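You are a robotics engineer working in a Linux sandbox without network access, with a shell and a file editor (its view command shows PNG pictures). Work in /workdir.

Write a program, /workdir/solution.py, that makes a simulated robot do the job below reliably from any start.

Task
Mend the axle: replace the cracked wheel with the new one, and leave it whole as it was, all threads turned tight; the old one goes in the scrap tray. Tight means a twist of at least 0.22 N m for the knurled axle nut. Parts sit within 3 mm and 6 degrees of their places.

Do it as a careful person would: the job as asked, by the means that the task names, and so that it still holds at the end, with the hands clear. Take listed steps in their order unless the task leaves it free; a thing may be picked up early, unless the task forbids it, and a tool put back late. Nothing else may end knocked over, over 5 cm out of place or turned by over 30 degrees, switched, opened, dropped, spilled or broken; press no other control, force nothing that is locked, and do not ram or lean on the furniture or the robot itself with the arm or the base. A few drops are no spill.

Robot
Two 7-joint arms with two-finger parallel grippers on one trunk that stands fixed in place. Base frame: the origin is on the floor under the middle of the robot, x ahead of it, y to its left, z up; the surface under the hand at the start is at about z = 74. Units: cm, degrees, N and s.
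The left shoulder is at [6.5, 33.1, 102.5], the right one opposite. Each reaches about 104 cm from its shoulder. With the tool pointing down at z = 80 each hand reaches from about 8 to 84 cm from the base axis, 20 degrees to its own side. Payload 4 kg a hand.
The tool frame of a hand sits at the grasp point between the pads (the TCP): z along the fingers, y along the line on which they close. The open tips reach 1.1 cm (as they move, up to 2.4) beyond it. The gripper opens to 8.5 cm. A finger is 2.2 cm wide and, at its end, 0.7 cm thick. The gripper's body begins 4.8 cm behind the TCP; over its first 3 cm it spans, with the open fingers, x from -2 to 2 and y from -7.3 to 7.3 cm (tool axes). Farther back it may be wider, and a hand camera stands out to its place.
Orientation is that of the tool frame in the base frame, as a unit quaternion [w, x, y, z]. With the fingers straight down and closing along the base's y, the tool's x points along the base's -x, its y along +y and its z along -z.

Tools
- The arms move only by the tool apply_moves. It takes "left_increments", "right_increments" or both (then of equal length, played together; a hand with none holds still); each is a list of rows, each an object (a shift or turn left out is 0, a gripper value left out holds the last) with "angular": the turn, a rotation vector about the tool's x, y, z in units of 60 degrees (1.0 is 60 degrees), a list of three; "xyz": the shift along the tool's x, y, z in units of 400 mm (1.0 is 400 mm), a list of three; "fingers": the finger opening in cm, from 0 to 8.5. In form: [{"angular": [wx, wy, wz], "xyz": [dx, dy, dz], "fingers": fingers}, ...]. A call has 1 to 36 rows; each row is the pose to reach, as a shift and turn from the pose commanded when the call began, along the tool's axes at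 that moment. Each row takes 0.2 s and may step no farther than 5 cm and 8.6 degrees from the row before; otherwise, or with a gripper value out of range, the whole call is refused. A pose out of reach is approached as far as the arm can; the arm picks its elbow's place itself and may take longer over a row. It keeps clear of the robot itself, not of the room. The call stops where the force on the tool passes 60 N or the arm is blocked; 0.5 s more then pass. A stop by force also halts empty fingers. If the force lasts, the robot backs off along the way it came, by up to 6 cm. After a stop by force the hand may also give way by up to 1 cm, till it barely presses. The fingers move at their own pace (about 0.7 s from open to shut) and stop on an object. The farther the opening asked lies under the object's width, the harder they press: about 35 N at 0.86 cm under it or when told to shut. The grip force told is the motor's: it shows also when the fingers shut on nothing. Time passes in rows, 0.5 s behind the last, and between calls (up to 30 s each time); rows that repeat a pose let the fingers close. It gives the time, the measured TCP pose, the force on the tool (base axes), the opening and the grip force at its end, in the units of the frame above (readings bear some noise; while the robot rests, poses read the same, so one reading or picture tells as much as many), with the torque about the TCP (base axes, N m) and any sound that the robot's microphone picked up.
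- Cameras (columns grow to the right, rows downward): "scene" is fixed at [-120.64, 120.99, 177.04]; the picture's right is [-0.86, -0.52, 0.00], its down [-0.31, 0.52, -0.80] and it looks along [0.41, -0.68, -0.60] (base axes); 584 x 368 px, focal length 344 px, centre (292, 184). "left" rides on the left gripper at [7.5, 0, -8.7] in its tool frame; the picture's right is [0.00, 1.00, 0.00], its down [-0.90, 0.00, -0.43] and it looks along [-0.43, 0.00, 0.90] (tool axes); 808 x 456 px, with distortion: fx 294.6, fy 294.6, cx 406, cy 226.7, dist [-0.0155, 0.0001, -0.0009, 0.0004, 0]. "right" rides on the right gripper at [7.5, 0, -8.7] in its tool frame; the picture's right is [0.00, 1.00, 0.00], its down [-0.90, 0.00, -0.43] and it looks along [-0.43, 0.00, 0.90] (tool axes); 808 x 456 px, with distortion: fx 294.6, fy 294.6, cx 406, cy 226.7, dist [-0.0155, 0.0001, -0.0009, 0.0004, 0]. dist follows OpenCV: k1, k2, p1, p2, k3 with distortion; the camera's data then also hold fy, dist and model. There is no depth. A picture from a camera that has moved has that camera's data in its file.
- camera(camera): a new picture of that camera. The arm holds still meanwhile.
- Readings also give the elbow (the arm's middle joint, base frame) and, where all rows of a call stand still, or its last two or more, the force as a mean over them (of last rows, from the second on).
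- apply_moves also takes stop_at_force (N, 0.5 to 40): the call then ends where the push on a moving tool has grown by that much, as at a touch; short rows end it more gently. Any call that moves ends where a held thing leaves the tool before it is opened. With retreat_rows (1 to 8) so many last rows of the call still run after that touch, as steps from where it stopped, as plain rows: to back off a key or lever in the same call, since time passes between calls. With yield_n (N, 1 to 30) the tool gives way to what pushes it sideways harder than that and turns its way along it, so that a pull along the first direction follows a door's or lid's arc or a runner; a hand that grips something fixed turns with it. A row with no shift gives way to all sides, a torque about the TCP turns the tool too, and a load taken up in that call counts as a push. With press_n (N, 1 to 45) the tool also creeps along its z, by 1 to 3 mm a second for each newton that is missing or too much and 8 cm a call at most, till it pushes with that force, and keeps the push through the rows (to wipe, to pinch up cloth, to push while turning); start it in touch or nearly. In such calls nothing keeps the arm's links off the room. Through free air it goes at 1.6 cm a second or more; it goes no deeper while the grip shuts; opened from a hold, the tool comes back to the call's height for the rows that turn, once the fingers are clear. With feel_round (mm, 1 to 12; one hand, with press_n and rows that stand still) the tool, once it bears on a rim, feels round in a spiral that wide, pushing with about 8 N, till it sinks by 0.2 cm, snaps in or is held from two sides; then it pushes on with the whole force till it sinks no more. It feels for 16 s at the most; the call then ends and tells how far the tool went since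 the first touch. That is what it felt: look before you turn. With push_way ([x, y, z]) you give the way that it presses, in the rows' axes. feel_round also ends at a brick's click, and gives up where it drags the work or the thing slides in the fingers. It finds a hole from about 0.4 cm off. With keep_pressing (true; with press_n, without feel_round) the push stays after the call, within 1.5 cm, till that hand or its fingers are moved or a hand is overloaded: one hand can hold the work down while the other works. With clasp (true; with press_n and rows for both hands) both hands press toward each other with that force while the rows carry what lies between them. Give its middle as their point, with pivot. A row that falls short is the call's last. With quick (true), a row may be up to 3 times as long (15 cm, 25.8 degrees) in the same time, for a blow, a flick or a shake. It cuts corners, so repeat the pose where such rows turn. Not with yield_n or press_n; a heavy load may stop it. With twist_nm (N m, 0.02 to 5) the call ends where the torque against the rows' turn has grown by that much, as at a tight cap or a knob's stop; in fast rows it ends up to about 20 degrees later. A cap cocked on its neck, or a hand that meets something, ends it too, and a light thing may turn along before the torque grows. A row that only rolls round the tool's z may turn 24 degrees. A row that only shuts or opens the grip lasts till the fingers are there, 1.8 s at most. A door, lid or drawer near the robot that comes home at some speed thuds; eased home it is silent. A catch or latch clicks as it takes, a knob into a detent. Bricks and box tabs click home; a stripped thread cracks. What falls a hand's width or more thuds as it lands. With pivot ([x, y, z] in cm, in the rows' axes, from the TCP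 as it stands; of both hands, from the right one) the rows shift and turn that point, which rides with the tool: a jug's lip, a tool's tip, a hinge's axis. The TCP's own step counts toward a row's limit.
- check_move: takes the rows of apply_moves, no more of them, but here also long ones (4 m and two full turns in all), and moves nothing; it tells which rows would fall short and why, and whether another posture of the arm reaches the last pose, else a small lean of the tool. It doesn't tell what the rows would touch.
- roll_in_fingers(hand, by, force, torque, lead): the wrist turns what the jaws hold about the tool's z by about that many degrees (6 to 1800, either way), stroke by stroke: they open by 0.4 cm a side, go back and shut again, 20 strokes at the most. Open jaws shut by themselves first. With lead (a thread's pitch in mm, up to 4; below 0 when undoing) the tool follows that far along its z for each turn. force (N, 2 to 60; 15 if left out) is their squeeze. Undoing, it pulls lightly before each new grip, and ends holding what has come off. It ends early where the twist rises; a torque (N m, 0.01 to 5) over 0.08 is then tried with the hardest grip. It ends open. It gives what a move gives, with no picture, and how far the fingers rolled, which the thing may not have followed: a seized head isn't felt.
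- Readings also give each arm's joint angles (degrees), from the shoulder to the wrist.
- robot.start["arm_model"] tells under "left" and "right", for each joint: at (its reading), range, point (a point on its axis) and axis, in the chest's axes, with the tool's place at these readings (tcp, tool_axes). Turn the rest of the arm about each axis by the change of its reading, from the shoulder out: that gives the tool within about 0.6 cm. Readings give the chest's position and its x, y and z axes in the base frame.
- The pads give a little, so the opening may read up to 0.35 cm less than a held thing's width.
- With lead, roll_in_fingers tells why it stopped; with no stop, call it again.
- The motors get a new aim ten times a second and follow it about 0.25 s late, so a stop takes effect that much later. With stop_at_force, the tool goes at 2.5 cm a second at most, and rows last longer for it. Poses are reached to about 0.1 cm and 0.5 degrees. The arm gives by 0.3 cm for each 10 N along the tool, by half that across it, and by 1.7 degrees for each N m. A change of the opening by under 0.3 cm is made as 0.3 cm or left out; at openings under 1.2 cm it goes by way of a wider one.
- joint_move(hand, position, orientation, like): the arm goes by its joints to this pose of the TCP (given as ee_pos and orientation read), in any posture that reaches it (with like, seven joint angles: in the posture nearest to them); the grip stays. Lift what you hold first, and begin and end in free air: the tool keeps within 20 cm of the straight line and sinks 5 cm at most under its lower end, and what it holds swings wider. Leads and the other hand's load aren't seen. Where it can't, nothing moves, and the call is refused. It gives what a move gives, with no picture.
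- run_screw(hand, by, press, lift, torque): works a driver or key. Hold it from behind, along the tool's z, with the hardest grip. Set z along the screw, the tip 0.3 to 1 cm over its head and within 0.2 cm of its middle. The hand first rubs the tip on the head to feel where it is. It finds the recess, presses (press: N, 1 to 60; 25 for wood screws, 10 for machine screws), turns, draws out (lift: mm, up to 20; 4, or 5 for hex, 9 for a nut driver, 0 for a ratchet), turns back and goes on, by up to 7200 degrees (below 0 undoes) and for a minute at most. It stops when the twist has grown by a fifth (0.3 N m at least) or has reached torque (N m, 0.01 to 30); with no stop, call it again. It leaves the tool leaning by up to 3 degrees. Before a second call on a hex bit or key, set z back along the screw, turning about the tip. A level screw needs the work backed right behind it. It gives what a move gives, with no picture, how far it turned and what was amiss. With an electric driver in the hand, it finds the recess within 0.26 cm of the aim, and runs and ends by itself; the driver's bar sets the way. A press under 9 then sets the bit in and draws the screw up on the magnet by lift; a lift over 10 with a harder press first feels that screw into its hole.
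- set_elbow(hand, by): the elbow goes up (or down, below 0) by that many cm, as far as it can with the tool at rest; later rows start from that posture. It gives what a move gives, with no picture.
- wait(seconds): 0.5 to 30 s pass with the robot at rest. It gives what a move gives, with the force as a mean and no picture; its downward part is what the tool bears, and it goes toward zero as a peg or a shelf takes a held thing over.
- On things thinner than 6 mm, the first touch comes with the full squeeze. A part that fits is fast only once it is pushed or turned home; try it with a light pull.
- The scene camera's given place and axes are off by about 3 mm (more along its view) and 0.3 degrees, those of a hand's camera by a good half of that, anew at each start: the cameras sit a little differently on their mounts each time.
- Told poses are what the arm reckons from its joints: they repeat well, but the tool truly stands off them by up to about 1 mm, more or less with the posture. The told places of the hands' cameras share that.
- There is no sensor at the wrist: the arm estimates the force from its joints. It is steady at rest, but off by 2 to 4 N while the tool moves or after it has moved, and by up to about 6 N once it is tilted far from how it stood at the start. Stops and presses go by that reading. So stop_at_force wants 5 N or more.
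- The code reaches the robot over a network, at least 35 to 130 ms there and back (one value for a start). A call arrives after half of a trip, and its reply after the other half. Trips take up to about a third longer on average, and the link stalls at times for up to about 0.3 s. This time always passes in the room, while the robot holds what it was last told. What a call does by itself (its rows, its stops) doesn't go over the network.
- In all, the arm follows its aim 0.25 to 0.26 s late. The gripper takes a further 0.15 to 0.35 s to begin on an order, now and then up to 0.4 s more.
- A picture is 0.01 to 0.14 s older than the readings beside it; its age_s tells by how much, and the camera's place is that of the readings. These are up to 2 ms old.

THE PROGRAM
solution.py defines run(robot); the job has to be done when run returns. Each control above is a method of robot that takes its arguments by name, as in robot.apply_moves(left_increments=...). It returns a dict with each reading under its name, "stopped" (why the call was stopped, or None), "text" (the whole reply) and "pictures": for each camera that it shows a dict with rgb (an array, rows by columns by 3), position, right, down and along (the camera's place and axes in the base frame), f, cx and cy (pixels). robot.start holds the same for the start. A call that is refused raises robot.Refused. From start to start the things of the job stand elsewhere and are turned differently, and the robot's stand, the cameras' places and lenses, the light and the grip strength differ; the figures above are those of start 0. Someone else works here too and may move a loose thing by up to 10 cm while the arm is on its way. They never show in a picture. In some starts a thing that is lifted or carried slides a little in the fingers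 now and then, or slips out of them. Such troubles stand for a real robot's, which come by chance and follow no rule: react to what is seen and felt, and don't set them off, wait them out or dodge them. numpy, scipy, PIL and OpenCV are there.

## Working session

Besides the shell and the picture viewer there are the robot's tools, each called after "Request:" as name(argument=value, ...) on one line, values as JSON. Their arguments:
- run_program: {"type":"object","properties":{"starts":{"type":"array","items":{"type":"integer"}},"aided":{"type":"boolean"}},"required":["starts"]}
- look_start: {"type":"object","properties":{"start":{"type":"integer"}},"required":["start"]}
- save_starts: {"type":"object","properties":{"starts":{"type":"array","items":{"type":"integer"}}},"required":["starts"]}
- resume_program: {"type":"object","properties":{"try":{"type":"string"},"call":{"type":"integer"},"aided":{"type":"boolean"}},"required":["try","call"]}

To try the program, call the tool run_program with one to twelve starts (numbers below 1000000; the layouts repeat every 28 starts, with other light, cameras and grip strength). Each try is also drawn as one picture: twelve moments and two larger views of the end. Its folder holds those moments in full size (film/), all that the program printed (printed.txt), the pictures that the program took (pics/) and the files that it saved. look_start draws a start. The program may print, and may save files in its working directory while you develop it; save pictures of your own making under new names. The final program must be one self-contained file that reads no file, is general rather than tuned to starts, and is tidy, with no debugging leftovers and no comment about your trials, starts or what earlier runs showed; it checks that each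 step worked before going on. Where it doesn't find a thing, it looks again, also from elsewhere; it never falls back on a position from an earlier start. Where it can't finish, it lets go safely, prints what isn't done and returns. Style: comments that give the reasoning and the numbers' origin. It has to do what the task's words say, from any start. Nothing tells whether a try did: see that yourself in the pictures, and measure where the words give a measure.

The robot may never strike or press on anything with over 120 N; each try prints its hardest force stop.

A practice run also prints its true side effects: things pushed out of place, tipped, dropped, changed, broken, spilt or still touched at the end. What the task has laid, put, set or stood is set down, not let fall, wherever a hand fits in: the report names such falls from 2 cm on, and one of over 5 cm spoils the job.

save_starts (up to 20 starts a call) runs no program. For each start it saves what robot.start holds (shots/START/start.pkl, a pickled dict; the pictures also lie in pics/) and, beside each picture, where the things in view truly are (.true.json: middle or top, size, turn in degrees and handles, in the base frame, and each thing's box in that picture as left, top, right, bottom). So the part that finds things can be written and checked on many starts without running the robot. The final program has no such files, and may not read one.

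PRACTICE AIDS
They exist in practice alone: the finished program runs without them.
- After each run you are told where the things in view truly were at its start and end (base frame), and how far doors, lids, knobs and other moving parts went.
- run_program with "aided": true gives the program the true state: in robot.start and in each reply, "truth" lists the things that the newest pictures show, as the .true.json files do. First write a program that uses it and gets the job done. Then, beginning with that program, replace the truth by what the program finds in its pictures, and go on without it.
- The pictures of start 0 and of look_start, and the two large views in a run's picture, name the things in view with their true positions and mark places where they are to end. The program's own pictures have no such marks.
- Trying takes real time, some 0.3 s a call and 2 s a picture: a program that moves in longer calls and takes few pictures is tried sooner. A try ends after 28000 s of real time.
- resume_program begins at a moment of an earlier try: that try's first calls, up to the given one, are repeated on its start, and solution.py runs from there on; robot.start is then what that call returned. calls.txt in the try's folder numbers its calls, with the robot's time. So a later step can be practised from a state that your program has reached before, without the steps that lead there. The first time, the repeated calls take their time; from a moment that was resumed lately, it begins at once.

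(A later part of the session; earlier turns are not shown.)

```bash
cd /workdir; ls; ls src dev runs | head -120; wc -l src/*.py; cat build.sh
```

```text
__pycache__
build.sh
dev
old
pics
runs
shots
solution.py
src
start0
dev:
a.png
b.sh
brief.sh
harness.py
lib.py
ov.py
prof.py
s.sh
sheet0.png
sheet14.png
sheet21.png
sheet7.png
t_close.py
t_close2.py
t_margin.py
t_over.py
t_pair.py
t_spots.py
t_start.py
t_traycol.py
t_tumble.py
t_x.py
tile.py
truth.py
vis0.py
x_check.py
x_drops.py
x_flipnut.py
x_nut.py
x_over.py
x_shape.py
x_tw.py

runs:
003_start0
004_start0
005_start0
006_start0
007_start0
008_start0
009_start0
010_start0
011_start0
012_start0
012_start11
012_start15
012_start16
012_start18
012_start2
012_start21
012_start24
012_start25
012_start4
012_start6
012_start9
013_start0
014_start0
015_start18
015_start24
015_start4
015_start9
016_start1
016_start10
016_start12
016_start13
016_start3
016_start5
016_start7
016_start8
017_start8
018_start7
019_start0
020_start0
021_start1
021_start15
021_start24
021_start9
022_start14
022_start2
022_start21
022_start7
023_start1
023_start15
023_start19
023_start2
023_start26
023_start9

src:
a_parts.py
b_vision.py
c_hand.py
d_job.py
  121 src/a_parts.py
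  332 src/b_vision.py
  236 src/c_hand.py
  667 src/d_job.py
 1356 total
#!/bin/bash
# ./build.sh dev|final
cd /workdir
if [ "$1" = dev ]; then cat src/a_parts.py src/b_vision.py src/c_hand.py src/d_job.py $2 dev/harness.py > solution.py
else cat src/a_parts.py src/b_vision.py src/c_hand.py src/d_job.py | grep -v '#DEV' > solution.py; fi
python3 -m py_compile solution.py && wc -l solution.py
```

```bash
cd /workdir; cat src/a_parts.py src/c_hand.py
```

```text
"""Replace the cracked wheel on the upright idler axle.

The leaflet gives the stack from the foot up: wheel, spacer, wheel, spacer,
wheel, washer, nut. Everything above the cracked wheel is parked on the bench,
the cracked wheel goes in the scrap tray, and the stack is built up again with
the spare. All parts are round, so they are found and measured by fitting their
known circles to the edges in the hand cameras' pictures.

Units: cm, degrees, N and N m, in the base frame unless a comment says otherwise.
"""

from contextlib import suppress
from dataclasses import dataclass, field, replace
from itertools import product

import cv2
import numpy as np
from scipy.spatial.transform import Rotation

UP = np.array([0.0, 0.0, 1.0])

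# The robot, from its description.
BENCH = 74.0
SHOULDER = {"left": np.array([6.5, 33.1, 102.5]), "right": np.array([6.5, -33.1, 102.5])}
CAMERA_MOUNT = np.array([7.5, 0.0, -8.7])  # in the tool frame
CLEAR_SIGHT = np.array([-0.31, 0.0, 0.95])  # midway between the fingers and the picture's top
PAD_HALF_WIDTH = 1.1
TIP_REACH = 2.35  # finger tips beyond the TCP at openings of 3 to 4 cm
PALM = (2.0, -4.8)  # front edge of the gripper's body, tool x and z
MAX_ROWS = 36
# From the joints' places in the arm's model: TCP to wrist, and shoulder to wrist
# with the elbow a little short of either stop.
HAND_LENGTH = 31.0
ARM_LENGTH = (26.0, 72.7)

# The shaft stands 9 cm above the middle wheel's hub and would meet the palm of
# an upright hand. At this lean it passes the palm by 1 cm, the camera rides 4 cm
# above its tip, and the camera looks straight down the bore of what is held.
LEAN = 38.0
# Beyond these leans the camera or the box opposite to it comes within 3 cm of the bench.
LEAN_RANGE = (-25.0, 55.0)


@dataclass(frozen=True)
class Kind:
    """A round part, as measured in close pictures of it."""

    width: float  # of the cylinder that the fingers take
    height: float
    bite: float  # how far the finger tips reach down from its top
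    lean: float  # of the hand that takes it
    rings: tuple  # edges seen from above: radius, depth under the top, polarity
    steps: tuple  # its upper side from the axis out: outer radius, depth under the top

    @property
    def radius(self):
        return self.steps[-1][0]

    def stand(self, tilt):
        """How high its middle lies over a floor that it touches with this tilt."""
        sin, cos = np.abs([np.sin(np.radians(tilt)), np.cos(np.radians(tilt))])
        return max(radius * sin + (self.height / 2 - depth) * cos for radius, depth in self.steps)


# Polarity -1 or +1: darker or brighter outward. Bare metal mirrors the room and
# may be either, which is 0. A wheel shows its teal rim and the hub's steel ring.
WHEEL = Kind(4.0, 4.4, 1.3, LEAN, ((5.6, 1.1, -1), (5.28, 1.1, 1), (1.69, 0, 0), (1.17, 0, 0)),
             ((2.0, 0), (5.28, 1.8), (6.55, 1.1)))
RIM = replace(WHEEL, rings=WHEEL.rings[:2])  # a wheel whose hub is hidden
SPACER = Kind(3.0, 2.2, 1.9, LEAN, ((1.5, 0, 0), (1.14, 0, 0)), ((1.5, 0),))
WASHER = Kind(3.2, 0.5, 0.47, 0.0, ((1.58, 0, 0), (0.59, 0, 0)), ((1.6, 0),))
NUT = Kind(3.55, 1.6, 1.35, 0.0, ((1.75, 0, 0), (0.52, 0, 0)), ((1.8, 0),))
# The nut's underside has a low boss, which bears on the washer.
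NUT_UNDERSIDE = replace(NUT, rings=((1.75, 0.4, 0), (0.52, 0, 0)))
BOSS_RADIUS = 1.25

# The axle: the lowest wheel rests on a collar, and the tight nut ends flush with the tip.
COLLAR = BENCH + 1.6
SHAFT_RADIUS = 1.1
AXLE_TIP = BENCH + 21.3
PITCH = 0.15  # M10
THREAD_LENGTH = 0.95  # how far the nut rises before it comes free
TIGHT = 0.22  # from the task
STACK = (("lowest wheel", WHEEL), ("lower spacer", SPACER), ("middle wheel", WHEEL),
         ("upper spacer", SPACER), ("top wheel", WHEEL), ("washer", WASHER), ("nut", NUT))

# Finger tips and what they hold travel at this height, just over the axle.
CRUISE = AXLE_TIP + 1.5

TRAY_SIDE = 18.0
TRAY_RIM = BENCH + 2.8
TRAY_FLOOR = BENCH + 0.4


def point(xy, z):
    return np.array([xy[0], xy[1], z], float)


def apart(a, b):
    """Level distance between two places."""
    return float(np.hypot(a[0] - b[0], a[1] - b[1]))


def turn(axis, degrees):
    return Rotation.from_euler(axis, degrees, degrees=True).as_matrix()


def unit(vectors):
    return vectors / (np.linalg.norm(vectors, axis=-1, keepdims=True) + 1e-9)


def heading(azimuth):
    return turn("z", azimuth)[:, 0]


def tilt_of(axis):
    return float(np.degrees(np.arccos(np.clip(axis[2], -1.0, 1.0))))


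def azimuth_of(vector):
    return float(np.degrees(np.arctan2(vector[1], vector[0])))


# ---------------------------------------------------------------- moving

REST = (44, 52, 108)  # of the left TCP, out of the other arm's way
EASY_POSTURE = (0, 20, 0, 90, 0, 70, 0)  # elbow up and wrist straight


class Setback(Exception):
    """A step went wrong in a way that a fresh look and another try may mend."""


class Slip(Setback):
    """The held part has left the fingers."""


class Halt(Exception):
    """The job can't go on."""


def attitude(azimuth, lean=0.0, roll=0.0):
    """Tool axes: fingers down and leaning toward azimuth, with the camera on that side."""
    return turn("z", azimuth) @ turn("y", -lean) @ np.diag([1.0, -1.0, -1.0]) @ turn("z", roll)


def rotation_between(axes, other):
    """The rotation vector from one attitude to another, in the first one's axes."""
    return np.degrees(Rotation.from_matrix(axes.T @ other).as_rotvec())


def row(shift=(0, 0, 0), swing=(0, 0, 0), **fingers):
    """A row of apply_moves from cm and degrees."""
    return {"xyz": [float(s) / 40 for s in shift],
            "angular": [float(s) / 60 for s in swing], **fingers}


def hand_shape(opening):
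    """Points that fill the hand, in the tool frame.

    The boxes are read off the other hand's pictures of it, with 1.5 mm added at the
    fingers and 5 mm behind them.
    """
    pad = opening / 2
    boxes = (((-1.25, 1.25), (pad - 0.15, pad + 0.9), (1.0, TIP_REACH)),  # finger tip
             ((-1.25, 1.25), (pad - 0.15, pad + 1.35), (-2.0, 1.0)),  # finger
             ((-2.4, 2.4), (pad, pad + 3.6), (-4.5, -2.0)),  # knuckle
             ((-2.4, 2.4), (0.0, 7.3), (-9.0, -4.5)),  # palm
             ((-5.8, 10.5), (0.0, 2.5), (-12.0, -7.9)),  # camera, and the box opposite
             ((-4.2, 4.2), (0.0, 4.2), (-20.0, -9.0)),  # wrist
             ((4.2, 8.3), (0.0, 5.0), (-17.0, -13.0)))  # module on the wrist
    half = np.array([corner for box in boxes for corner in product(
        *(np.linspace(low, high, int(high - low) + 2) for low, high in box))])
    return np.vstack([half, half * (1, -1, 1)])


class Hand:
    """One arm, its latest readings, and how a part sits or is to sit in its fingers."""

    def __init__(self, robot, side):
        self.robot = robot
        self.side = side
        self.shoulder = SHOULDER[side]
        self.outward = 1 if side == "left" else -1
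        # The camera's true place less its told one, in tool axes: upright, and leaning.
        self.trim = [np.zeros(3), np.zeros(3)]
        self.holding = False
        self.wound = False  # its joints may have come near their stops
        self.knocks = 0
        self.expect(WHEEL)
        self.read(robot.start)

    def expect(self, kind):
        """Assume the usual hold of this kind: the pads' lowest point on its axis."""
        self.kind = kind
        self.lean = kind.lean  # at which the part is upright
        self.gap = kind.width + 1.6  # passes the part by 8 mm a side
        lowest = np.array([-PAD_HALF_WIDTH if kind.lean else 0.0, 0.0, TIP_REACH])
        self.hold = lowest + kind.bite * attitude(0, kind.lean).T @ UP  # its top, in tool axes

    @property
    def top(self):
        """The middle of the held part's top."""
        return self.position + self.axes @ self.hold

    @property
    def leaning(self):
        return self.lean > LEAN / 2

    def read(self, reply):
        def reading(name):
            return np.array(reply[f"{self.side}_{name}"], float)

        self.position = reading("ee_pos")
        self.axes = Rotation.from_quat(np.roll(reading("orientation"), -1)).as_matrix()
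        self.opening = float(reading("gripper_width"))
        self.torque = reading("torque")
        self.stopped = reply.get("stopped")

    def play(self, rows, **options):
        self.read(self.robot.apply_moves(**{f"{self.side}_increments": rows}, **options))
        if self.holding and self.opening < self.kind.width - 0.5:
            self.holding = False
            raise Slip("it slipped out of the fingers")

    def look(self):
        picture = self.robot.camera(camera=self.side)["pictures"][self.side]
        return View(picture, self.axes, self.opening, self.trim[int(self.leaning)])

    def facing(self, place, roll=0.0):
        """The attitude for work at a place, which holds the part as upright as it can."""
        # A leaning hand in line with its forearm locks the wrist, so it points a little
        # aside: more where the elbow would fold up, and not at all near full reach.
        aside = np.interp(apart(place, self.shoulder), [40, 50, 80, 88], [40, 20, 20, 0])
        azimuth = azimuth_of(place[:2] - self.shoulder[:2]) + self.outward * aside * self.leaning
        return attitude(azimuth, np.clip(self.lean, *LEAN_RANGE), roll)

    def overreach(self, position, axes):
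        """How far a pose lies too far out or in, as a level vector."""
        wrist = position - HAND_LENGTH * axes[:, 2] - self.shoulder
        room = np.sqrt(np.maximum(np.square(ARM_LENGTH) - wrist[2] ** 2, 0.0))
        out = np.hypot(*wrist[:2])
        return unit(point(wrist, 0)) * (out - np.clip(out, *room))

    def aloft(self, position, axes):
        """The TCP's place for travel over a position, drawn in where that is out of reach."""
        if self.holding:
            axis = axes @ attitude(0, self.lean).T @ UP
            middle = axes @ self.hold - axis * self.kind.height / 2
            hang = max(self.kind.stand(tilt_of(axis)) - middle[2], TIP_REACH)
        else:
            hang = TIP_REACH + THREAD_LENGTH  # a loose nut may sit on the axle's tip
        position = point(position, CRUISE + hang)
        return position - self.overreach(position, axes)

    def reaches(self, poses):
        """Whether the arm can go through these poses in turn."""
        rows = [row(self.axes.T @ (position - self.position), rotation_between(self.axes, axes))
                for position, axes in poses]
        return "fall short" not in self.robot.check_move(**{f"{self.side}_increments": rows})["text"]

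    def go(self, position, axes=None, **fingers):
        """Through free air in a straight line, easing in and out."""
        shift = self.axes.T @ (position - self.position)
        swing = np.zeros(3) if axes is None else rotation_between(self.axes, axes)
        # The eased path peaks at 1.5 times its mean speed; a row may be 5 cm and 8.6 degrees.
        count = int(1.5 * max(np.linalg.norm(shift) / 4.8, np.linalg.norm(swing) / 8.3)) + 2
        times = np.arange(1, count + 1) / count
        self.play([row(shift * s, swing * s, **fingers) for s in times ** 2 * (3 - 2 * times)])
        if self.stopped:
            self.knocks += 1
            raise (Setback if self.knocks < 3 else Halt)(f"the {self.side} arm was {self.stopped}")
        if np.linalg.norm(position - self.position) > 1.0:
            self.wound = True
            raise Setback(f"the {self.side} arm doesn't reach there")

    def rest(self):
        """Withdraw to the side, in a posture with all joints far from their stops."""
        place, axes = np.array(REST) * (1, self.outward, 1), attitude(25 * self.outward)
        if apart(self.position, place) < 2 and not self.wound:
            return
        # A move by the joints may sink 5 cm on its way.
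        above = self.aloft(self.position, self.axes) + 6 * UP
        with suppress(Setback):
            if self.position[2] < above[2]:
                self.rise()
                self.go(above - self.overreach(above, self.axes))
        try:
            self.read(self.robot.joint_move(
                hand=self.side, position=list(place), like=list(EASY_POSTURE),
                orientation=list(np.roll(Rotation.from_matrix(axes).as_quat(), 1))))
        except self.robot.Refused as e:
            _log('refused',e)#DEV
            self.go(place, axes)
        self.wound = False

    def bring(self, top, axes=None):
        """Like go, for the held part's top."""
        self.go(top - (self.axes if axes is None else axes) @ self.hold, axes)

    def rise(self):
        above = self.aloft(self.position, self.axes)
        if self.position[2] < above[2] - 0.5:
            self.go(above)

    def settle(self, top):
        """Take out the millimetre by which the joints' friction leaves a move short."""
        for _ in range(2):
            if np.linalg.norm(top - self.top) < 0.06:
                return
            self.play([row(self.axes.T @ (top - self.top))] * 2)

    def feel_to(self, top, force=6.0, step=0.4):
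        """Bring the held part's top there slowly, or till it touches. Gives the way left."""
        touches = 0
        for _ in range(6):
            way = self.axes.T @ (top - self.top)
            length = np.linalg.norm(way)
            count = min(int(length / step) + 1, MAX_ROWS)
            self.play([row(way * k / count) for k in range(1, count + 1)], stop_at_force=force)
            left = float(np.linalg.norm(top - self.top))
            # The force reading wanders by some newtons on the way: a real touch repeats.
            touches = touches + 1 if length - left < 0.3 else 1
            if not self.stopped or left < 0.5 or touches == 2:
                break
        return left

    def roll(self, degrees, fingers, lead=0.0):
        """Set the fingers, then roll the wrist and advance by lead."""
        # Faster than 65 degrees a second, the whole arm swings to help the wrist.
        count = int(np.ceil(abs(degrees) / 13))
        self.play([row(fingers=fingers)]
                  + [row((0, 0, lead * k / count), (0, 0, degrees * k / count))
                     for k in range(1, count + 1)])
        if self.stopped:
            raise Setback(f"the wrist was {self.stopped}")

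    def shut(self):
        self.play([row(fingers=0.0)])

    def release(self):
        self.holding = False
        self.play([row(fingers=self.gap)])

    def gauge(self, view):
        """Measure how the part sits in the fingers, since it may have slid or pivoted."""
        # Only a wheel is large enough to tell its distance and tilt well.
        slack, tilt_slack = (0.5, 5.0) if self.kind is WHEEL else (0.1, 2.0)
        seen = sightings(view, self.kind, self.top, 1.5, (0.0, -0.5), slack, tilt_slack)
        _log('gauge',np.round(self.top,2),[(np.round(s.top,2).tolist(),round(s.quality,2),round(tilt_of(s.axis),1)) for s in seen])#DEV
        if not seen:
            raise Setback("it doesn't show in the fingers as it should")
        self.hold = self.axes.T @ (seen[0].top - self.position)
        x, _, z = self.axes.T @ seen[0].axis
        self.lean = float(np.degrees(np.arctan2(x, -z)))
        if abs(self.lean - self.kind.lean) > 7.0:
            raise Setback("it has tipped in the fingers")
```

```bash
cd /workdir; cat src/b_vision.py
```

```text
# ---------------------------------------------------------------- seeing


@dataclass
class Sighting:
    """Where a round part is, and which share of its rings' edges showed there."""

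    top: np.ndarray
    axis: np.ndarray
    quality: float


@dataclass
class Tray:
    """The square scrap tray."""

    middle: np.ndarray
    yaw: float

    def beyond(self, points):
        """How far points lie outside its rim; below 0 they are in it."""
        return np.abs((points[..., :2] - self.middle) @ turn("z", self.yaw)[:2, :2]).max(-1) - TRAY_SIDE / 2


class View:
    """A hand camera's picture, with the hand as it stood."""

    def __init__(self, picture, tool_axes, opening, trim=np.zeros(3)):
        self.picture = picture
        self.tool_axes = tool_axes
        self.opening = opening
        self.origin = np.asarray(picture["position"], float) + tool_axes @ trim
        self.axes = np.array([picture[k] for k in ("right", "down", "along")], float)
        self.rgb = cv2.GaussianBlur(np.asarray(picture["rgb"], np.float32), (0, 0), 0.8)

    def project(self, points):
        """Pixels of points; those behind the camera or far aside fall outside."""
        x, y, z = np.moveaxis((points - self.origin) @ self.axes.T, -1, 0)
        x, y = x / np.maximum(z, 1e-3), y / np.maximum(z, 1e-3)
        pic = self.picture
        k1, k2, p1, p2, k3 = pic.get("dist", np.zeros(5))
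        r2 = np.minimum(x * x + y * y, 4.0)
        gain = 1 + r2 * (k1 + r2 * (k2 + r2 * k3))
        u = x * gain + 2 * p1 * x * y + p2 * (r2 + 2 * x * x)
        v = y * gain + 2 * p2 * x * y + p1 * (r2 + 2 * y * y)
        pixels = np.stack([pic["cx"] + pic["f"] * u,
                           pic["cy"] + pic.get("fy", pic["f"]) * v], -1)
        pixels[(z < 1) | (r2 >= 4.0)] = -1000
        return pixels

    def sample(self, pixels):
        pixels = pixels.astype(np.float32)
        return cv2.remap(self.rgb, pixels[..., 0], pixels[..., 1], cv2.INTER_CUBIC,
                         borderMode=cv2.BORDER_REPLICATE)

    def shows(self, points):
        """Which points lie in the picture and aren't behind the own fingers."""
        pixels = self.project(points)
        size = np.array(self.rgb.shape[1::-1])
        inside = np.all((pixels > 3) & (pixels < size - 4), -1)
        # Each ray, as shares of its length, against the slab that the fingers fill.
        x, y, z = np.moveaxis((points - self.origin) @ self.tool_axes, -1, 0)
        back, ahead = np.maximum(-x, 1e-3), np.maximum(z, 1e-3)
        enters = (CAMERA_MOUNT[0] - PAD_HALF_WIDTH) / back
        leaves = np.minimum((CAMERA_MOUNT[0] + PAD_HALF_WIDTH) / back,
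                            np.minimum((TIP_REACH - CAMERA_MOUNT[2]) / ahead, 1.0))
        finger = (leaves > enters) & (np.abs(y) * leaves > self.opening / 2 - 0.1)
        palm = z * (CAMERA_MOUNT[0] - PALM[0]) / back < PALM[1] - CAMERA_MOUNT[2]
        return inside & ~finger & ~palm

    def plan(self, centre, reach, cell):
        """The level plane through centre as a map: its points, colours and what shows."""
        steps = np.arange(-int(reach / cell), int(reach / cell) + 1) * cell
        points = centre + np.stack(np.broadcast_arrays(steps[None], steps[:, None], 0), -1)
        return points, self.sample(self.project(points)), self.shows(points)

    def colour(self, top, depth, inner, outer):
        """Median colour of a level band round a part's axis."""
        band = np.stack([circle(top, UP, r, depth) for r in np.linspace(inner, outer, 6)])
        colours = self.sample(self.project(band))[self.shows(band)]
        return np.median(colours, 0) if len(colours) else np.ones(3)


def circle(top, axis, radius, depth, count=72):
    # Crossed with a skew direction, which no part's axis is likely to hit.
    across = unit(np.cross(axis, [0.8, 0.5, -0.3]))
    angles = np.linspace(0, 2 * np.pi, count, endpoint=False)[:, None]
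    return (top - depth * axis
            + radius * (np.cos(angles) * across + np.sin(angles) * np.cross(axis, across)))


def edge_directions(colours):
    """Cosine and sine of twice the angle of each pixel's slope, and near 0 without an edge.

    Doubling the angle makes dark-to-bright and bright-to-dark the same.
    """
    gx = cv2.Sobel(colours, cv2.CV_32F, 1, 0) / 8
    gy = cv2.Sobel(colours, cv2.CV_32F, 0, 1) / 8
    # Grain gives slopes of 1 to 2 levels a pixel, a dim edge about 10.
    return (np.stack([(gx * gx - gy * gy).sum(2), 2 * (gx * gy).sum(2)])
            / ((gx * gx + gy * gy).sum(2) + 6.0 ** 2))


def ring_candidates(view, kind, guess, reach, count):
    """Tops of the best matches of a part's rings within reach of guess, at its height.

    Edges count by how well they run along the ring, so straight edges and texture
    cancel out.
    """
    depth = kind.rings[0][1]
    radii = [radius for radius, d, _ in kind.rings if d == depth]
    # One cell to a pixel, but no more cells than about 500 across.
    span = reach + radii[0] + 0.5
    cell = max((view.origin[2] - guess[2] + depth) / view.picture["f"], span / 250)
    points, colours, shows = view.plan(guess - depth * UP, span, cell)
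    cos2, sin2 = edge_directions(colours) * shows
    half = int(radii[0] / cell) + 3
    y, x = np.mgrid[-half:half + 1, -half:half + 1]
    bands = [np.exp(-0.5 * (np.hypot(x, y) - r / cell) ** 2) for r in radii]
    kernel = sum(band / band.sum() for band in bands) / len(bands)
    angle = 2 * np.arctan2(y, x)
    score = (cv2.filter2D(cos2, -1, kernel * np.cos(angle))
             + cv2.filter2D(sin2, -1, kernel * np.sin(angle)))
    found = []
    free = np.linalg.norm(points[..., :2] - guess[:2], axis=-1) <= reach
    for _ in range(count):
        best = np.unravel_index(np.argmax(np.where(free, score, -1)), score.shape)
        if not free[best] or score[best] < 0.15:
            break
        found.append(points[best] + depth * UP)
        free &= np.linalg.norm(points - points[best], axis=-1) > radii[0] / 3
    return found


def fit_rings(view, kind, guess, slack, tilt_slack, guessed_axis=UP):
    """Fit a part's rings to the picture's edges, from a guess within 2 or 3 pixels.

    slack (x, y, z) and tilt_slack tell how far its place and tilt are expected to
    differ from the guess.
    """
    sideways = circle(np.zeros(3), guessed_axis, 1.0, 0.0, 4)[:2]

    def pose(q):
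        return guess + q[:3], unit(guessed_axis + q[3:] @ sideways)

    def outline(q):
        return np.vstack([circle(*pose(q), r, d) for r, d, _ in kind.rings])

    polarity = np.repeat([ring[2] for ring in kind.rings], 72)[:, None]
    prior = np.diag(1 / np.array([*slack, *np.radians([tilt_slack] * 2)]) ** 2)
    steps = np.arange(-5, 5.01, 0.25)
    middles = steps[2:-2]
    q = np.zeros(5)
    for window in (3.0, 2.5, 2.0, 1.5, 1.5, 1.5):
        pixels = view.project(outline(q))
        shows = view.shows(outline(q))
        rings = pixels.reshape(-1, 72, 2)
        along = (np.roll(rings, -1, 1) - np.roll(rings, 1, 1)).reshape(-1, 2)
        normal = unit(along[:, ::-1] * (-1, 1))
        profile = view.sample(pixels[:, None] + steps[:, None] * normal[:, None])
        slope = profile[:, 4:] - profile[:, :-4]
        # Green and blue carry the rim's contrast to the tyre and the dish.
        strength = np.where(polarity == 0, np.linalg.norm(slope, axis=2),
                            polarity * slope[..., 1:].sum(2))
        peaks = np.zeros_like(strength)
        inner = strength[:, 1:-1]
        peaks[:, 1:-1] = inner * ((inner >= strength[:, :-2]) & (inner >= strength[:, 2:]))
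        best = np.argmax(peaks * np.exp(-0.5 * (middles / window) ** 2), 1)
        miss = middles[best]
        edge = shows & (peaks[np.arange(len(best)), best] > 4.0)
        rates = np.stack([((view.project(outline(q + 1e-3 * e)) - pixels) * normal).sum(1)
                          for e in np.eye(5)], 1) / 1e-3
        # Neighbouring points err together, so each counts as a 1.5 pixel measurement.
        weight = edge / (1 + (2 * miss / window) ** 2) ** 2 / 1.5 ** 2
        q += np.linalg.solve(rates.T @ (weight[:, None] * rates) + prior,
                             rates.T @ (weight * miss) - prior @ q)
    # Chamfers make an edge uncertain by 0.7 mm, which from close by is over a pixel.
    near = max(1.0, 0.07 * view.picture["f"] / np.linalg.norm(guess - view.origin))
    hits = (edge & (np.abs(miss) <= near)).reshape(-1, 72).sum(1)
    shown = np.maximum(shows.reshape(-1, 72).sum(1), 30)
    # The geometric mean stays low where only one of the rings matches something.
    return Sighting(*pose(q), float(np.prod(hits / shown) ** (1 / len(hits))))


def sightings(view, kind, guess, reach, rises=(0.0,), slack=0.1, tilt_slack=0.5, count=3):
    """The parts of this kind that show near guess or risen from it, best first."""
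    found = [fit_rings(view, kind, top, (2.0, 2.0, slack), tilt_slack)
             for rise in rises
             for top in ring_candidates(view, kind, guess + rise * UP, reach, count)]
    return sorted((s for s in found if s.quality > 0.55), key=lambda s: -s.quality)


def sighting_on_axle(view, kind, lowest, highest):
    """The part of this kind that shows on the upright line from lowest to highest, or None."""
    # These steps move the rings by 2 or 3 pixels, which the fit can make up.
    found = [fit_rings(view, kind, point(lowest, z), (0.07, 0.07, 0.5), 2.0)
             for z in np.arange(lowest[2], highest + 0.1, 0.3 if kind.lean else 0.2)]
    _log('axle fits',[(np.round(s.top-lowest,2).tolist(),round(s.quality,2)) for s in sorted(found,key=lambda s:-s.quality)[:4]])#DEV
    return max((s for s in found if s.quality > 0.72 and apart(s.top, lowest) < 0.4
                and s.top[2] > lowest[2] - 0.3), key=lambda s: s.quality, default=None)


def agreement(views, kind, seen, slack, tilt_slack):
    """A sighting as it holds up when it is fitted closely to each view in turn."""
    fits = []
    for view in views:
        seen = fit_rings(view, kind, seen.top, (0.3, 0.3, slack), tilt_slack, seen.axis)
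        fits.append(seen)
    return Sighting(np.mean([fit.top for fit in fits], 0), unit(sum(fit.axis for fit in fits)),
                    min(fit.quality for fit in fits))


def outline_arcs(kind):
    """A part's visible edges as runs of points round its middle.

    The axes are: its own, with the near end ahead; toward the eye; and across.
    """
    def arc(radius, depth, start):
        angles = np.radians(np.linspace(start, start + 90, 5))
        return np.stack([np.full(5, kind.height / 2 - depth),
                         radius * np.cos(angles), radius * np.sin(angles)], 1)

    arcs = [arc(radius, depth, start) for radius, depth, _ in kind.rings[:2]
            for start in (-45, 45, 135, 225)]
    if kind.height > 1 and kind is not WHEEL:
        arcs += [np.linspace(arc(kind.radius, 0, side)[0], arc(kind.radius, kind.height, side)[0], 5)
                 for side in (-90, 90)]
        arcs.append(arc(kind.radius, kind.height, -45))
    return np.array(arcs)


def tumbled_candidates(view, kind, floor, count):
    """The best matches of a part that rests in any attitude on one of the floor's points."""
    pixel = np.median(np.linalg.norm(floor - view.origin, axis=1)) / view.picture["f"]
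    # The blur makes up for the steps of the attitudes, which matter more for a large part.
    blur = max(0.8, 0.035 * kind.radius / pixel)
    edges = cv2.GaussianBlur(np.dstack(edge_directions(view.rgb)), (0, 0), blur)
    # Only the places with the most edges that run all ways are worth the trial.
    window = (2 * int(1.1 * kind.radius / pixel) + 3,) * 2
    curved = (cv2.blur(np.linalg.norm(edges, axis=2), window)
              - np.linalg.norm(cv2.blur(edges, window), axis=2))
    columns, rows = view.project(floor + kind.height / 2 * UP).astype(int).T
    floor = floor[np.argsort(-curved[rows, columns])[:6000]]
    arcs = outline_arcs(kind)
    points = ((arcs[:, 1:] + arcs[:, :-1]) / 2).reshape(-1, 3)
    pieces = (arcs[:, 1:] - arcs[:, :-1]).reshape(-1, 3)
    found = []
    for tilt, ways in ((0, 1), (15, 6), (30, 12), (45, 16), (60, 18), (90, 24)):
        middles = floor + kind.stand(tilt) * UP
        pixels = view.project(middles)
        rates = np.stack([view.project(middles + 0.01 * e) - pixels for e in np.eye(3)], 1) / 0.01
        eye = unit(view.origin - middles)
        for azimuth in np.arange(ways) * (180 if tilt == 90 else 360) / ways:
            axis = turn("z", azimuth) @ turn("y", tilt) @ UP
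            near = np.sign(eye @ axis)[:, None] * axis
            across = unit(np.cross(near, eye))
            frame = (np.stack([near, np.cross(across, near), across], 1) @ rates).astype(np.float32)
            at = (pixels[:, None] + points @ frame).astype(np.float32)
            dx, dy = np.moveaxis(pieces @ frame, -1, 0)
            cos2, sin2 = np.moveaxis(cv2.remap(edges, at, None, cv2.INTER_LINEAR), -1, 0)
            match = ((dy * dy - dx * dx) * cos2 - 2 * dx * dy * sin2) / (dx * dx + dy * dy + 0.05)
            # Roots of the arcs' matches favour an outline that shows all round.
            roots = np.sqrt(np.maximum(match.reshape(len(floor), -1, 4).mean(2), 0))
            # Seen edge-on, the rings fit any straight edge, and the wall has to tell.
            facing = np.clip(2 * np.abs(eye @ axis) - 0.4, 0.0, 1.0)
            wall = roots[:, 8:].min(1) if len(arcs) > 8 else 0.0
            score = roots.mean(1) * (facing * roots[:, :8].mean(1) + (1 - facing) * wall)
            for i in np.argsort(-score)[:8]:
                found.append(Sighting(middles[i] + near[i] * kind.height / 2, near[i], score[i]))
    best = []
    for seen in sorted(found, key=lambda s: -s.quality):
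        if all(apart(seen.top, other.top) > kind.radius / 4 or seen.axis @ other.axis < 0.9
               for other in best):
            best.append(seen)
            if len(best) == count:
                break
    return best


def shows_boss(view, seen):
    """Whether a nut shows its underside, where the boss's edge draws a thin line."""
    radii = BOSS_RADIUS + np.arange(-0.35, 0.26, 0.04)
    rings = np.stack([circle(seen.top, seen.axis, radius, 0.1) for radius in radii], 1)
    grey = view.sample(view.project(rings)).mean(2)
    bend = np.abs(grey[:, :-6] - 2 * grey[:, 3:-3] + grey[:, 6:]).max(1)
    _log('boss',np.round(np.percentile(bend,[50,80]),1))#DEV
    # On the plain upper face this stays under 5 levels; the line gives 20 or more.
    return np.percentile(bend, 80) > 13


def wear(view, top):
    """Above 0 for a worn wheel, whose teal has faded and whose black tyre has greyed."""
    red, green, blue = view.colour(top, 1.6, 2.8, 4.6)
    teal = ((green + blue) / 2 - red) / max(green, blue, 1.0)
    grey = view.colour(top, 1.1, 5.8, 6.1)[1] / max(view.colour(top, 1.1, 5.38, 5.5)[1], 1.0)
    _log('wear',round(teal,2),round(grey,2))#DEV
    # teal is about 0.5 when sound and 0.15 when worn; grey is 0.3 and 0.7.
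    return float(grey - teal - 0.2)


def find_tray(view, guess, reach, cover=None):
    """The yellow square near guess, or None.

    cover is the top of a wheel that hides a part of it.
    """
    cell = 0.3
    points, colours, shows = view.plan(point(guess, TRAY_RIM), reach + TRAY_SIDE, cell)
    if cover is not None:
        tyre = cover - WHEEL.rings[0][1] * UP
        share = (view.origin[2] - tyre[2]) / (view.origin[2] - TRAY_RIM)
        crossing = view.origin + share * (points - view.origin)
        shows &= np.linalg.norm(crossing - tyre, axis=-1) > WHEEL.radius + 0.1
    red, green, blue = np.moveaxis(colours, -1, 0)
    # The tray stays above 0.3 in glare; tinted paper and bench stay under 0.12.
    yellow = (((red + green) / 2 - blue > 0.2 * red) & (green > 0.6 * red)
              & (red > 40) & shows).astype(np.float32)
    other = shows.astype(np.float32) - yellow
    half = int(TRAY_SIDE / cell)
    offsets = np.dstack(np.mgrid[-half:half + 1, -half:half + 1][::-1]) * cell
    near = np.linalg.norm(points[..., :2] - guess[:2], axis=-1) <= reach
    best = (0.0, None)
    for yaw in range(0, 90, 5):
        out = Tray(np.zeros(2), yaw).beyond(offsets)
        square, border = (out <= 0).astype(np.float32), ((out > 0) & (out < 3)).astype(np.float32)
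        score = cv2.filter2D(yellow, -1, square - border) - cv2.filter2D(other, -1, square)
        at = np.unravel_index(np.argmax(np.where(near, score, -1)), score.shape)
        # The yellow must make up half of what shows of the square, and some 10 cm2 at least.
        shown = cv2.filter2D(yellow + other, -1, square)[at]
        if score[at] > max(best[0], 0.5 * shown, 10 / cell ** 2):
            best = (score[at], Tray(points[at][:2], yaw))
    return best[1]
```

```bash
cd /workdir; sed -n 1,350p src/d_job.py
```

```text
# ---------------------------------------------------------------- the job

# Places of the left TCP for a wide view, mirrored for the right one.
LOOKOUTS = ((42, 25, 112), (52, 18, 116), (36, 38, 112), (34, 18, 122))
STROKE = 110.0  # the wrist rolls this far to either side before the elbow has to swing
HOVER = 5.0  # over the bench, this clears a wheel that someone may have moved there


@dataclass(eq=False)
class Part:
    name: str
    kind: Kind
    seat: float  # height of its top when it sits on the axle
    top: np.ndarray  # where it was last seen or left
    axis: np.ndarray = field(default_factory=UP.copy)  # out of its top
    astray: bool = False  # it may be anywhere near top
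    tried: list = field(default_factory=list)  # attitudes that failed since it was last held

    @property
    def middle(self):
        return self.top - self.axis * self.kind.height / 2

    @property
    def faces(self):
        """What it may look like from above."""
        return (NUT, NUT_UNDERSIDE) if self.kind is NUT and self.astray else (self.kind,)


class Job:
    def __init__(self, robot):
        self.left, self.right = Hand(robot, "left"), Hand(robot, "right")
        self.working = self.left
        self.axle = self.tray = self.spare = self.view = self.moving = None
        self.stack = []
        self.blocked = []  # places where something was found in the way
        self.tight = False
        self.to_do = ["take off what sits on the cracked wheel", "scrap the cracked wheel",
                      "fit the new wheel", "build up the stack", "make sure that the nut is tight"]

    # ------------------------------------------------------------ the bench

    def nearest_hand(self, place):
        return min((self.left, self.right), key=lambda hand: apart(hand.shoulder, place))

    def on_axle(self, top):
        return apart(top, self.axle) < 0.7

    def over_axle(self, kind):
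        return point(self.axle, CRUISE + kind.height)

    def others(self, part):
        return [other for other in (*self.stack, self.spare) if other is not part]

    def leaflet(self, points):
        """Height of the leaflet, a steep tent that begins 17 cm or more behind the axle."""
        x, y = np.moveaxis(points[..., :2] - self.axle, -1, 0)
        return np.clip(2.6 * (x - 17), 0, 27) * (y > -7)

    def relief(self, points, without=None):
        """Height of the bench, or of what is known to stand on it, under these points."""
        heights = BENCH + self.leaflet(points)
        beyond = self.tray.beyond(points)
        heights = np.select([beyond < -1, beyond < 0.3], [TRAY_FLOOR, TRAY_RIM], heights)
        for part in self.others(without):
            if part.astray:
                continue
            radius = np.linalg.norm(points[..., :2] - part.middle[:2], axis=-1)
            summit = part.middle[2] + part.kind.stand(tilt_of(part.axis))
            heights = np.maximum(heights, np.select(
                [radius < outer for outer, _ in part.kind.steps],
                [summit - depth for _, depth in part.kind.steps], BENCH))
        shaft = np.linalg.norm(points[..., :2] - self.axle, axis=-1) < SHAFT_RADIUS
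        return np.maximum(heights, AXLE_TIP * shaft)

    def intrusion(self, shape, position, axes, without=None):
        """How much higher the hand would have to be to clear all that."""
        points = position + shape @ axes.T
        return float(np.max(self.relief(points, without) - points[:, 2]))

    def handy(self, hand, part):
        """Whether a part lies so that this hand can take it in the usual way."""
        if self.on_axle(part.top):
            return True
        hand.expect(part.kind)
        axes = hand.facing(part.top)
        position = part.top - axes @ hand.hold
        return (tilt_of(part.axis) < 6 and len(part.tried) < 2
                and not hand.overreach(position, axes).any()
                and self.intrusion(hand_shape(hand.gap), position, axes, part) < 0.15)

    def parked(self, part):
        return (apart(part.top, self.axle) > 14 and part.top[2] < BENCH + part.kind.height + 0.3
                and self.handy(self.nearest_hand(self.axle), part))

    def scrapped(self, part):
        return (self.tray.beyond(part.top) < 0.7 - WHEEL.radius and tilt_of(part.axis) < 6
                and part.top[2] < TRAY_FLOOR + WHEEL.height + 0.6)

    def seated(self, part):
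        return self.on_axle(part.top) and abs(part.top[2] - part.seat) < 0.3

    def free_place(self, hand, part):
        """A place on the bare bench before the axle, with room for the hand round it."""
        x, y = np.meshgrid(np.arange(-32.0, -5.0), np.arange(-30.0, 31.0))
        places = self.axle + np.stack([x.ravel(), y.ravel()], 1)

        def distance(place):
            return np.linalg.norm(places - place[:2], axis=1)

        def crowding(place, room):
            return np.maximum(0.0, room - distance(place))

        # A leaning hand has its wrist 19 cm nearer to the shoulder than an upright one, so
        # the upright parts go close by. Neither arm should reach far across the trunk.
        shoulder = hand.shoulder
        nearest, farthest = (47, 68) if part.kind.lean else (33, 42)
        if abs(hand.lean - part.kind.lean) > 10:
            nearest, farthest = 47, 56
        across = hand.outward * (shoulder[1] - places[:, 1]) - (places[:, 0] - shoulder[0])
        cost = (0.2 * distance(self.axle) + 2 * crowding(shoulder, nearest)
                + np.maximum(0.0, distance(shoulder) - farthest) + 0.5 * np.maximum(0.0, across))
        # Fingers need 5 cm beside a part, the hand's body 13 cm beside the stack.
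        gaps = [self.tray.beyond(places), distance(self.axle) - WHEEL.radius - 8 + part.kind.radius / 2]
        gaps += [distance(other.top) - other.kind.radius for other in self.others(part)]
        gaps += [distance(place) - WHEEL.radius for place in self.blocked]
        for gap in gaps:
            cost += np.interp(gap - part.kind.radius, [-25, 5, 10], [300, 2, 0])
        return places[np.argmin(cost)]

    # ------------------------------------------------------------ getting about

    def travel(self, hand, top, axes=None):
        """Bring the hand's hold to top, or as near above it as is clear."""
        (self.right if hand is self.left else self.left).rest()
        self.working = hand
        axes = hand.facing(top) if axes is None else axes
        fingers = {} if hand.holding else {"fingers": hand.gap}
        goal = top - axes @ hand.hold
        goal[2] += max(0.0, self.intrusion(hand_shape(hand.gap), goal, axes) + 0.5)
        swing = np.linalg.norm(rotation_between(hand.axes, axes))
        if apart(hand.position, goal) > 3 or (swing > 18 and not hand.holding):
            hand.rise()
            if swing > 130:
                # The shortest turn might lead the wrist round the back, where it has a stop.
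                midway = hand.facing(hand.position)
                hand.go(hand.aloft(hand.position, midway), midway)
            above = hand.aloft(goal, axes)
            if goal[2] < above[2] - 1:
                hand.go(above, axes, **fingers)
        if np.linalg.norm(goal - hand.position) > 0.2 or swing > 2:
            hand.go(goal, axes, **fingers)

    def looks(self, part, target, axis, distance):
        """Pictures of a target from about along an axis, each 25 degrees or more off the last."""
        hand = self.nearest_hand(target)
        hand.expect(WHEEL)
        shape, poses = hand_shape(hand.gap), []
        for lean, aside, roll in product((0, 20, LEAN), (-30, 30), (-70, -30, 0, 30, 70)):
            axes = attitude(azimuth_of(target - hand.shoulder) + aside, lean, roll)
            back = -axes @ CLEAR_SIGHT
            eye = target + distance * back
            position = eye - axes @ CAMERA_MOUNT
            beyond = hand.overreach(position, axes)
            cost = (lean / 300 + abs(roll) / 500 - 3 * back @ axis + np.linalg.norm(beyond)
                    + 5 * (not self.in_sight(eye, target, part))
                    + max(0.0, self.intrusion(shape, position, axes, part)))
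            poses.append((cost, back, position - beyond, axes))
        last = np.zeros(3)
        for _ in range(2):
            _, last, position, axes = min((pose for pose in poses if pose[1] @ last < 0.9),
                                          key=lambda pose: pose[0])
            if hand.wound:
                hand.rest()
            # Any place near the one aimed at does for a picture.
            with suppress(Setback):
                self.travel(hand, position + axes @ hand.hold, axes)
            yield hand.look()

    # ------------------------------------------------------------ finding things

    def survey(self):
        """Find the axle, the spare and the tray."""
        for hand in (self.left, self.right):
            # Half of the half turn that brings the camera to the front, the way the wrist can go.
            lookout = np.array(LOOKOUTS[0]) * (1, hand.outward, 1)
            hand.go((hand.position + lookout) / 2, attitude(0, 0, 90 * hand.outward))
            hand.go(lookout, attitude(0, LEAN))
        seats = COLLAR + np.cumsum([kind.height for _, kind in STACK])
        stacks, wheels = [], []
        for lookout in LOOKOUTS:
            for hand in (self.left, self.right):
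                if lookout is not LOOKOUTS[0]:
                    hand.go(np.array(lookout) * (1, hand.outward, 1))
                view = hand.look()
                ahead = np.array([62.0, 12.0 * hand.outward])
                stacks += sightings(view, RIM, point(ahead, seats[-3]), 40, slack=0.3, count=6)
                wheels += sightings(view, WHEEL, point(ahead, BENCH + WHEEL.height), 40, count=6)
                if hand is self.right and self.tray is None:
                    self.tray = find_tray(view, ahead, 40)
            stacks.sort(key=lambda s: -s.quality)
            _log('survey',[(np.round(s.top,1).tolist(),round(s.quality,2)) for s in stacks+wheels],self.tray)#DEV
            # The stack's lowest wheel looks much like one on the bench.
            loose = [s for s in wheels if stacks and apart(s.top, stacks[0].top) > 11]
            if loose and self.tray is not None:
                break
        else:
            raise Halt("the axle, the spare wheel or the tray isn't to be seen")
        self.axle = stacks[0].top[:2]
        self.stack = [Part(name, kind, seat, point(self.axle, seat))
                      for (name, kind), seat in zip(STACK, seats)]
        spare = max(loose, key=lambda s: s.quality)
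        self.spare = Part("new wheel", WHEEL, np.nan, spare.top)

    def sight_top_wheel(self, hand, roll=0.0):
        """The top wheel as the hand's camera sees it from close above, and the hand's axes."""
        for lift in (0.0, 2.0, 4.0):
            self.travel(hand, self.over_axle(hand.kind) + lift * UP, hand.facing(self.axle, roll))
            seen = sightings(hand.look(), RIM, point(self.axle, self.stack[-3].seat), 3, slack=1.0)
            _log('sight',[(np.round(s.top,2).tolist(),round(s.quality,2)) for s in seen])#DEV
            if seen:
                return seen[0].top, hand.axes
        raise Halt("the top wheel doesn't show from close by")

    def calibrate(self):
        """Fix the axle's place, and how far each camera sits off its told place.

        An error of the camera's place rolls with the wrist and the axle doesn't, so
        three views with different rolls tell the two apart.
        """
        near = self.nearest_hand(self.axle)
        leaning = {}
        for hand in sorted((self.left, self.right), key=lambda hand: hand is near):
            leaning[hand] = self.sight_top_wheel(hand)
            self.axle = leaning[hand][0][:2]
        near.expect(NUT)
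        views = [self.sight_top_wheel(near, roll) for roll in (-STROKE, 0.0, STROKE)]
        height = self.stack[-3].seat
        terms = np.vstack([np.hstack([np.eye(3)[:, :2], -axes]) for _, axes in views])
        values = np.concatenate([top - height * UP for top, _ in views])
        solved = np.linalg.lstsq(terms, values, rcond=None)[0]
        _log('calib',solved.round(3),(terms@solved-values).round(2))#DEV
        self.axle = solved[:2]
        for hand, (top, axes) in leaning.items():
            hand.trim = [axes.T @ (point(self.axle, height) - top)] * 2
            _log('trim',hand.side,hand.trim[1].round(2))#DEV
        near.trim[0] = solved[2:]
        for part in self.stack:
            part.top = point(self.axle, part.seat)

    def look_on_axle(self, hand, part):
        """Whether a part shows on the axle, at its seat or above."""
        hand.expect(part.kind)
        above = self.over_axle(part.kind)
        if part.kind is SPACER:
            # From straight above it looks like the hub that it stands on.
            above -= 9 * unit(point(above - hand.shoulder, 0))
        self.travel(hand, above)
        self.view = hand.look()
        seen = sighting_on_axle(self.view, part.kind, point(self.axle, part.seat),
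                                AXLE_TIP + part.kind.height)
        _log('on axle',part.name,seen and (seen.top.round(2),round(seen.quality,2),round(tilt_of(seen.axis),1)))#DEV
        if seen:
            # A part that is about at its seat is on it.
            part.top = point(self.axle, seen.top[2] if seen.top[2] > part.seat + 0.3 else part.seat)
            part.axis, part.astray = UP, False
        return seen is not None

    def unclaimed(self, part, points):
        """Which of these points lie on the free bench and not on some other part's axis."""
        # The bench ends 42 cm before the axle and 55 cm to its right; racks with other
        # rings stand from 45 cm to its left.
        offsets = points[..., :2] - self.axle
        free = np.all((offsets > (-42, -55)) & (offsets < (35, 42)), -1) & (self.leaflet(points) < 3)
        for other in self.others(part):
            free &= np.linalg.norm(points[..., :2] - other.top[:2], axis=-1) > 1.5
        return free

    def in_sight(self, eye, points, part):
        """Which points aren't hidden from an eye by the other things."""
        rays = [points + share * (eye - points) for share in np.arange(0.05, 0.7, 0.05)]
        return np.all([self.relief(ray, part) < ray[..., 2] for ray in rays], 0)

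    def flat_sightings(self, view, part, reach):
        """Where a part may be lying flat near its last place, best first."""
        slack, tilt_slack = (0.5, 4.0) if part.kind is WHEEL else (0.05, 0.5)
        floor = TRAY_FLOOR if self.tray.beyond(part.top) < 0 else BENCH
        found = [seen for kind in part.faces for seen in sightings(
            view, kind, point(part.top, floor + kind.height), reach, (0.0,), slack, tilt_slack, 6)]
        _log('flat',part.name,[(np.round(s.top,2).tolist(),round(s.quality,2),round(tilt_of(s.axis),1)) for s in found])#DEV
        # Chance edges reach 0.7, which is enough only just where the part was left.
        return sorted((s for s in found if self.unclaimed(part, s.top)
                       and s.quality > (0.6 if apart(s.top, part.top) < 1 else 0.75)),
                      key=lambda s: -s.quality)

    def tumbled_sightings(self, view, part, centre, reach, count):
        """Where a fallen part may be lying in any attitude, on the bench or on a wheel."""
        step = max(1.5 * (view.origin[2] - centre[2]) / view.picture["f"], 0.05 * part.kind.radius)
        floor = view.plan(centre, reach, step)[0].reshape(-1, 3)
        floor[:, 2] = self.relief(floor, part)
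        middles = floor + part.kind.height / 2 * UP
        shows = (view.shows(middles) & self.unclaimed(part, floor)
                 & self.in_sight(view.origin, middles, part))
        return tumbled_candidates(view, part.kind, floor[shows], count) if shows.any() else []

    def confirm(self, part, guess):
        """Whether two close looks agree on the part near a guess.

        One picture wouldn't do, since it shows a ring the same at either of two tilts.
        """
        looks = self.looks(part, guess.top, guess.axis, 20 + 2 * part.kind.radius)
        first, found = next(looks), []
        for near, kind in product(self.tumbled_sightings(first, part, guess.top, 3, 6), part.faces):
            seen = fit_rings(first, kind, near.top, (2.0, 2.0, 0.4), 10.0, near.axis)
            # Seen nearly edge-on, rings fit any straight edge.
            if seen.quality > 0.65 and seen.axis @ unit(first.origin - seen.top) > 0.5:
                found.append((kind, seen))
        _log('confirm',guess.top.round(1),guess.axis.round(2),round(guess.quality,2),'->',[(np.round(s.top,2).tolist(),s.axis.round(2).tolist(),round(s.quality,2)) for _,s in sorted(found,key=lambda s:-s[1].quality)[:3]])#DEV
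        if not found:
            return False
        views = (next(looks), first)
        best = max((agreement(views, kind, seen, 0.3, 3.0) for kind, seen in found),
                   key=lambda s: s.quality)
        # Most things come to lie flat, so that is believed where it fits nearly as well.
        middle = best.top - best.axis * part.kind.height / 2
        level = Sighting(point(middle, self.relief(middle, part) + part.kind.height), UP, 0.0)
        level = max((agreement(views, kind, level, 0.02, 0.1) for kind in part.faces),
                    key=lambda s: s.quality)
        _log('agreed',best.top.round(2),best.axis.round(2),round(best.quality,2),'level',level.top.round(2),round(level.quality,2))#DEV
        if level.quality > best.quality - 0.08:
            best = level
        if best.quality < 0.72 or not self.unclaimed(part, best.top):
            return False
        part.top, part.axis, part.astray = best.top, best.axis, False
        if part.kind is NUT and any(shows_boss(view, best) for view in views):
            part.top, part.axis = best.top - best.axis * NUT.height, -best.axis
        return True

    def search(self, part):
        """Look for a part from high above its last place, then from around it."""
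        last = point(part.top, BENCH)
        part.astray = True
        if apart(last, self.axle) < 12 and self.look_on_axle(self.nearest_hand(self.axle), part):
            return
        refuted = []
        for offset in ((0, 0), (-16, 0), (0, 18), (0, -18), (16, 0), (-14, 22), (-14, -22)):
            view = next(self.looks(part, point(last[:2] + offset, BENCH), UP, 44))
            for tumbled in (False, True):
                guesses = (self.tumbled_sightings(view, part, last, 32, 8) if tumbled
```

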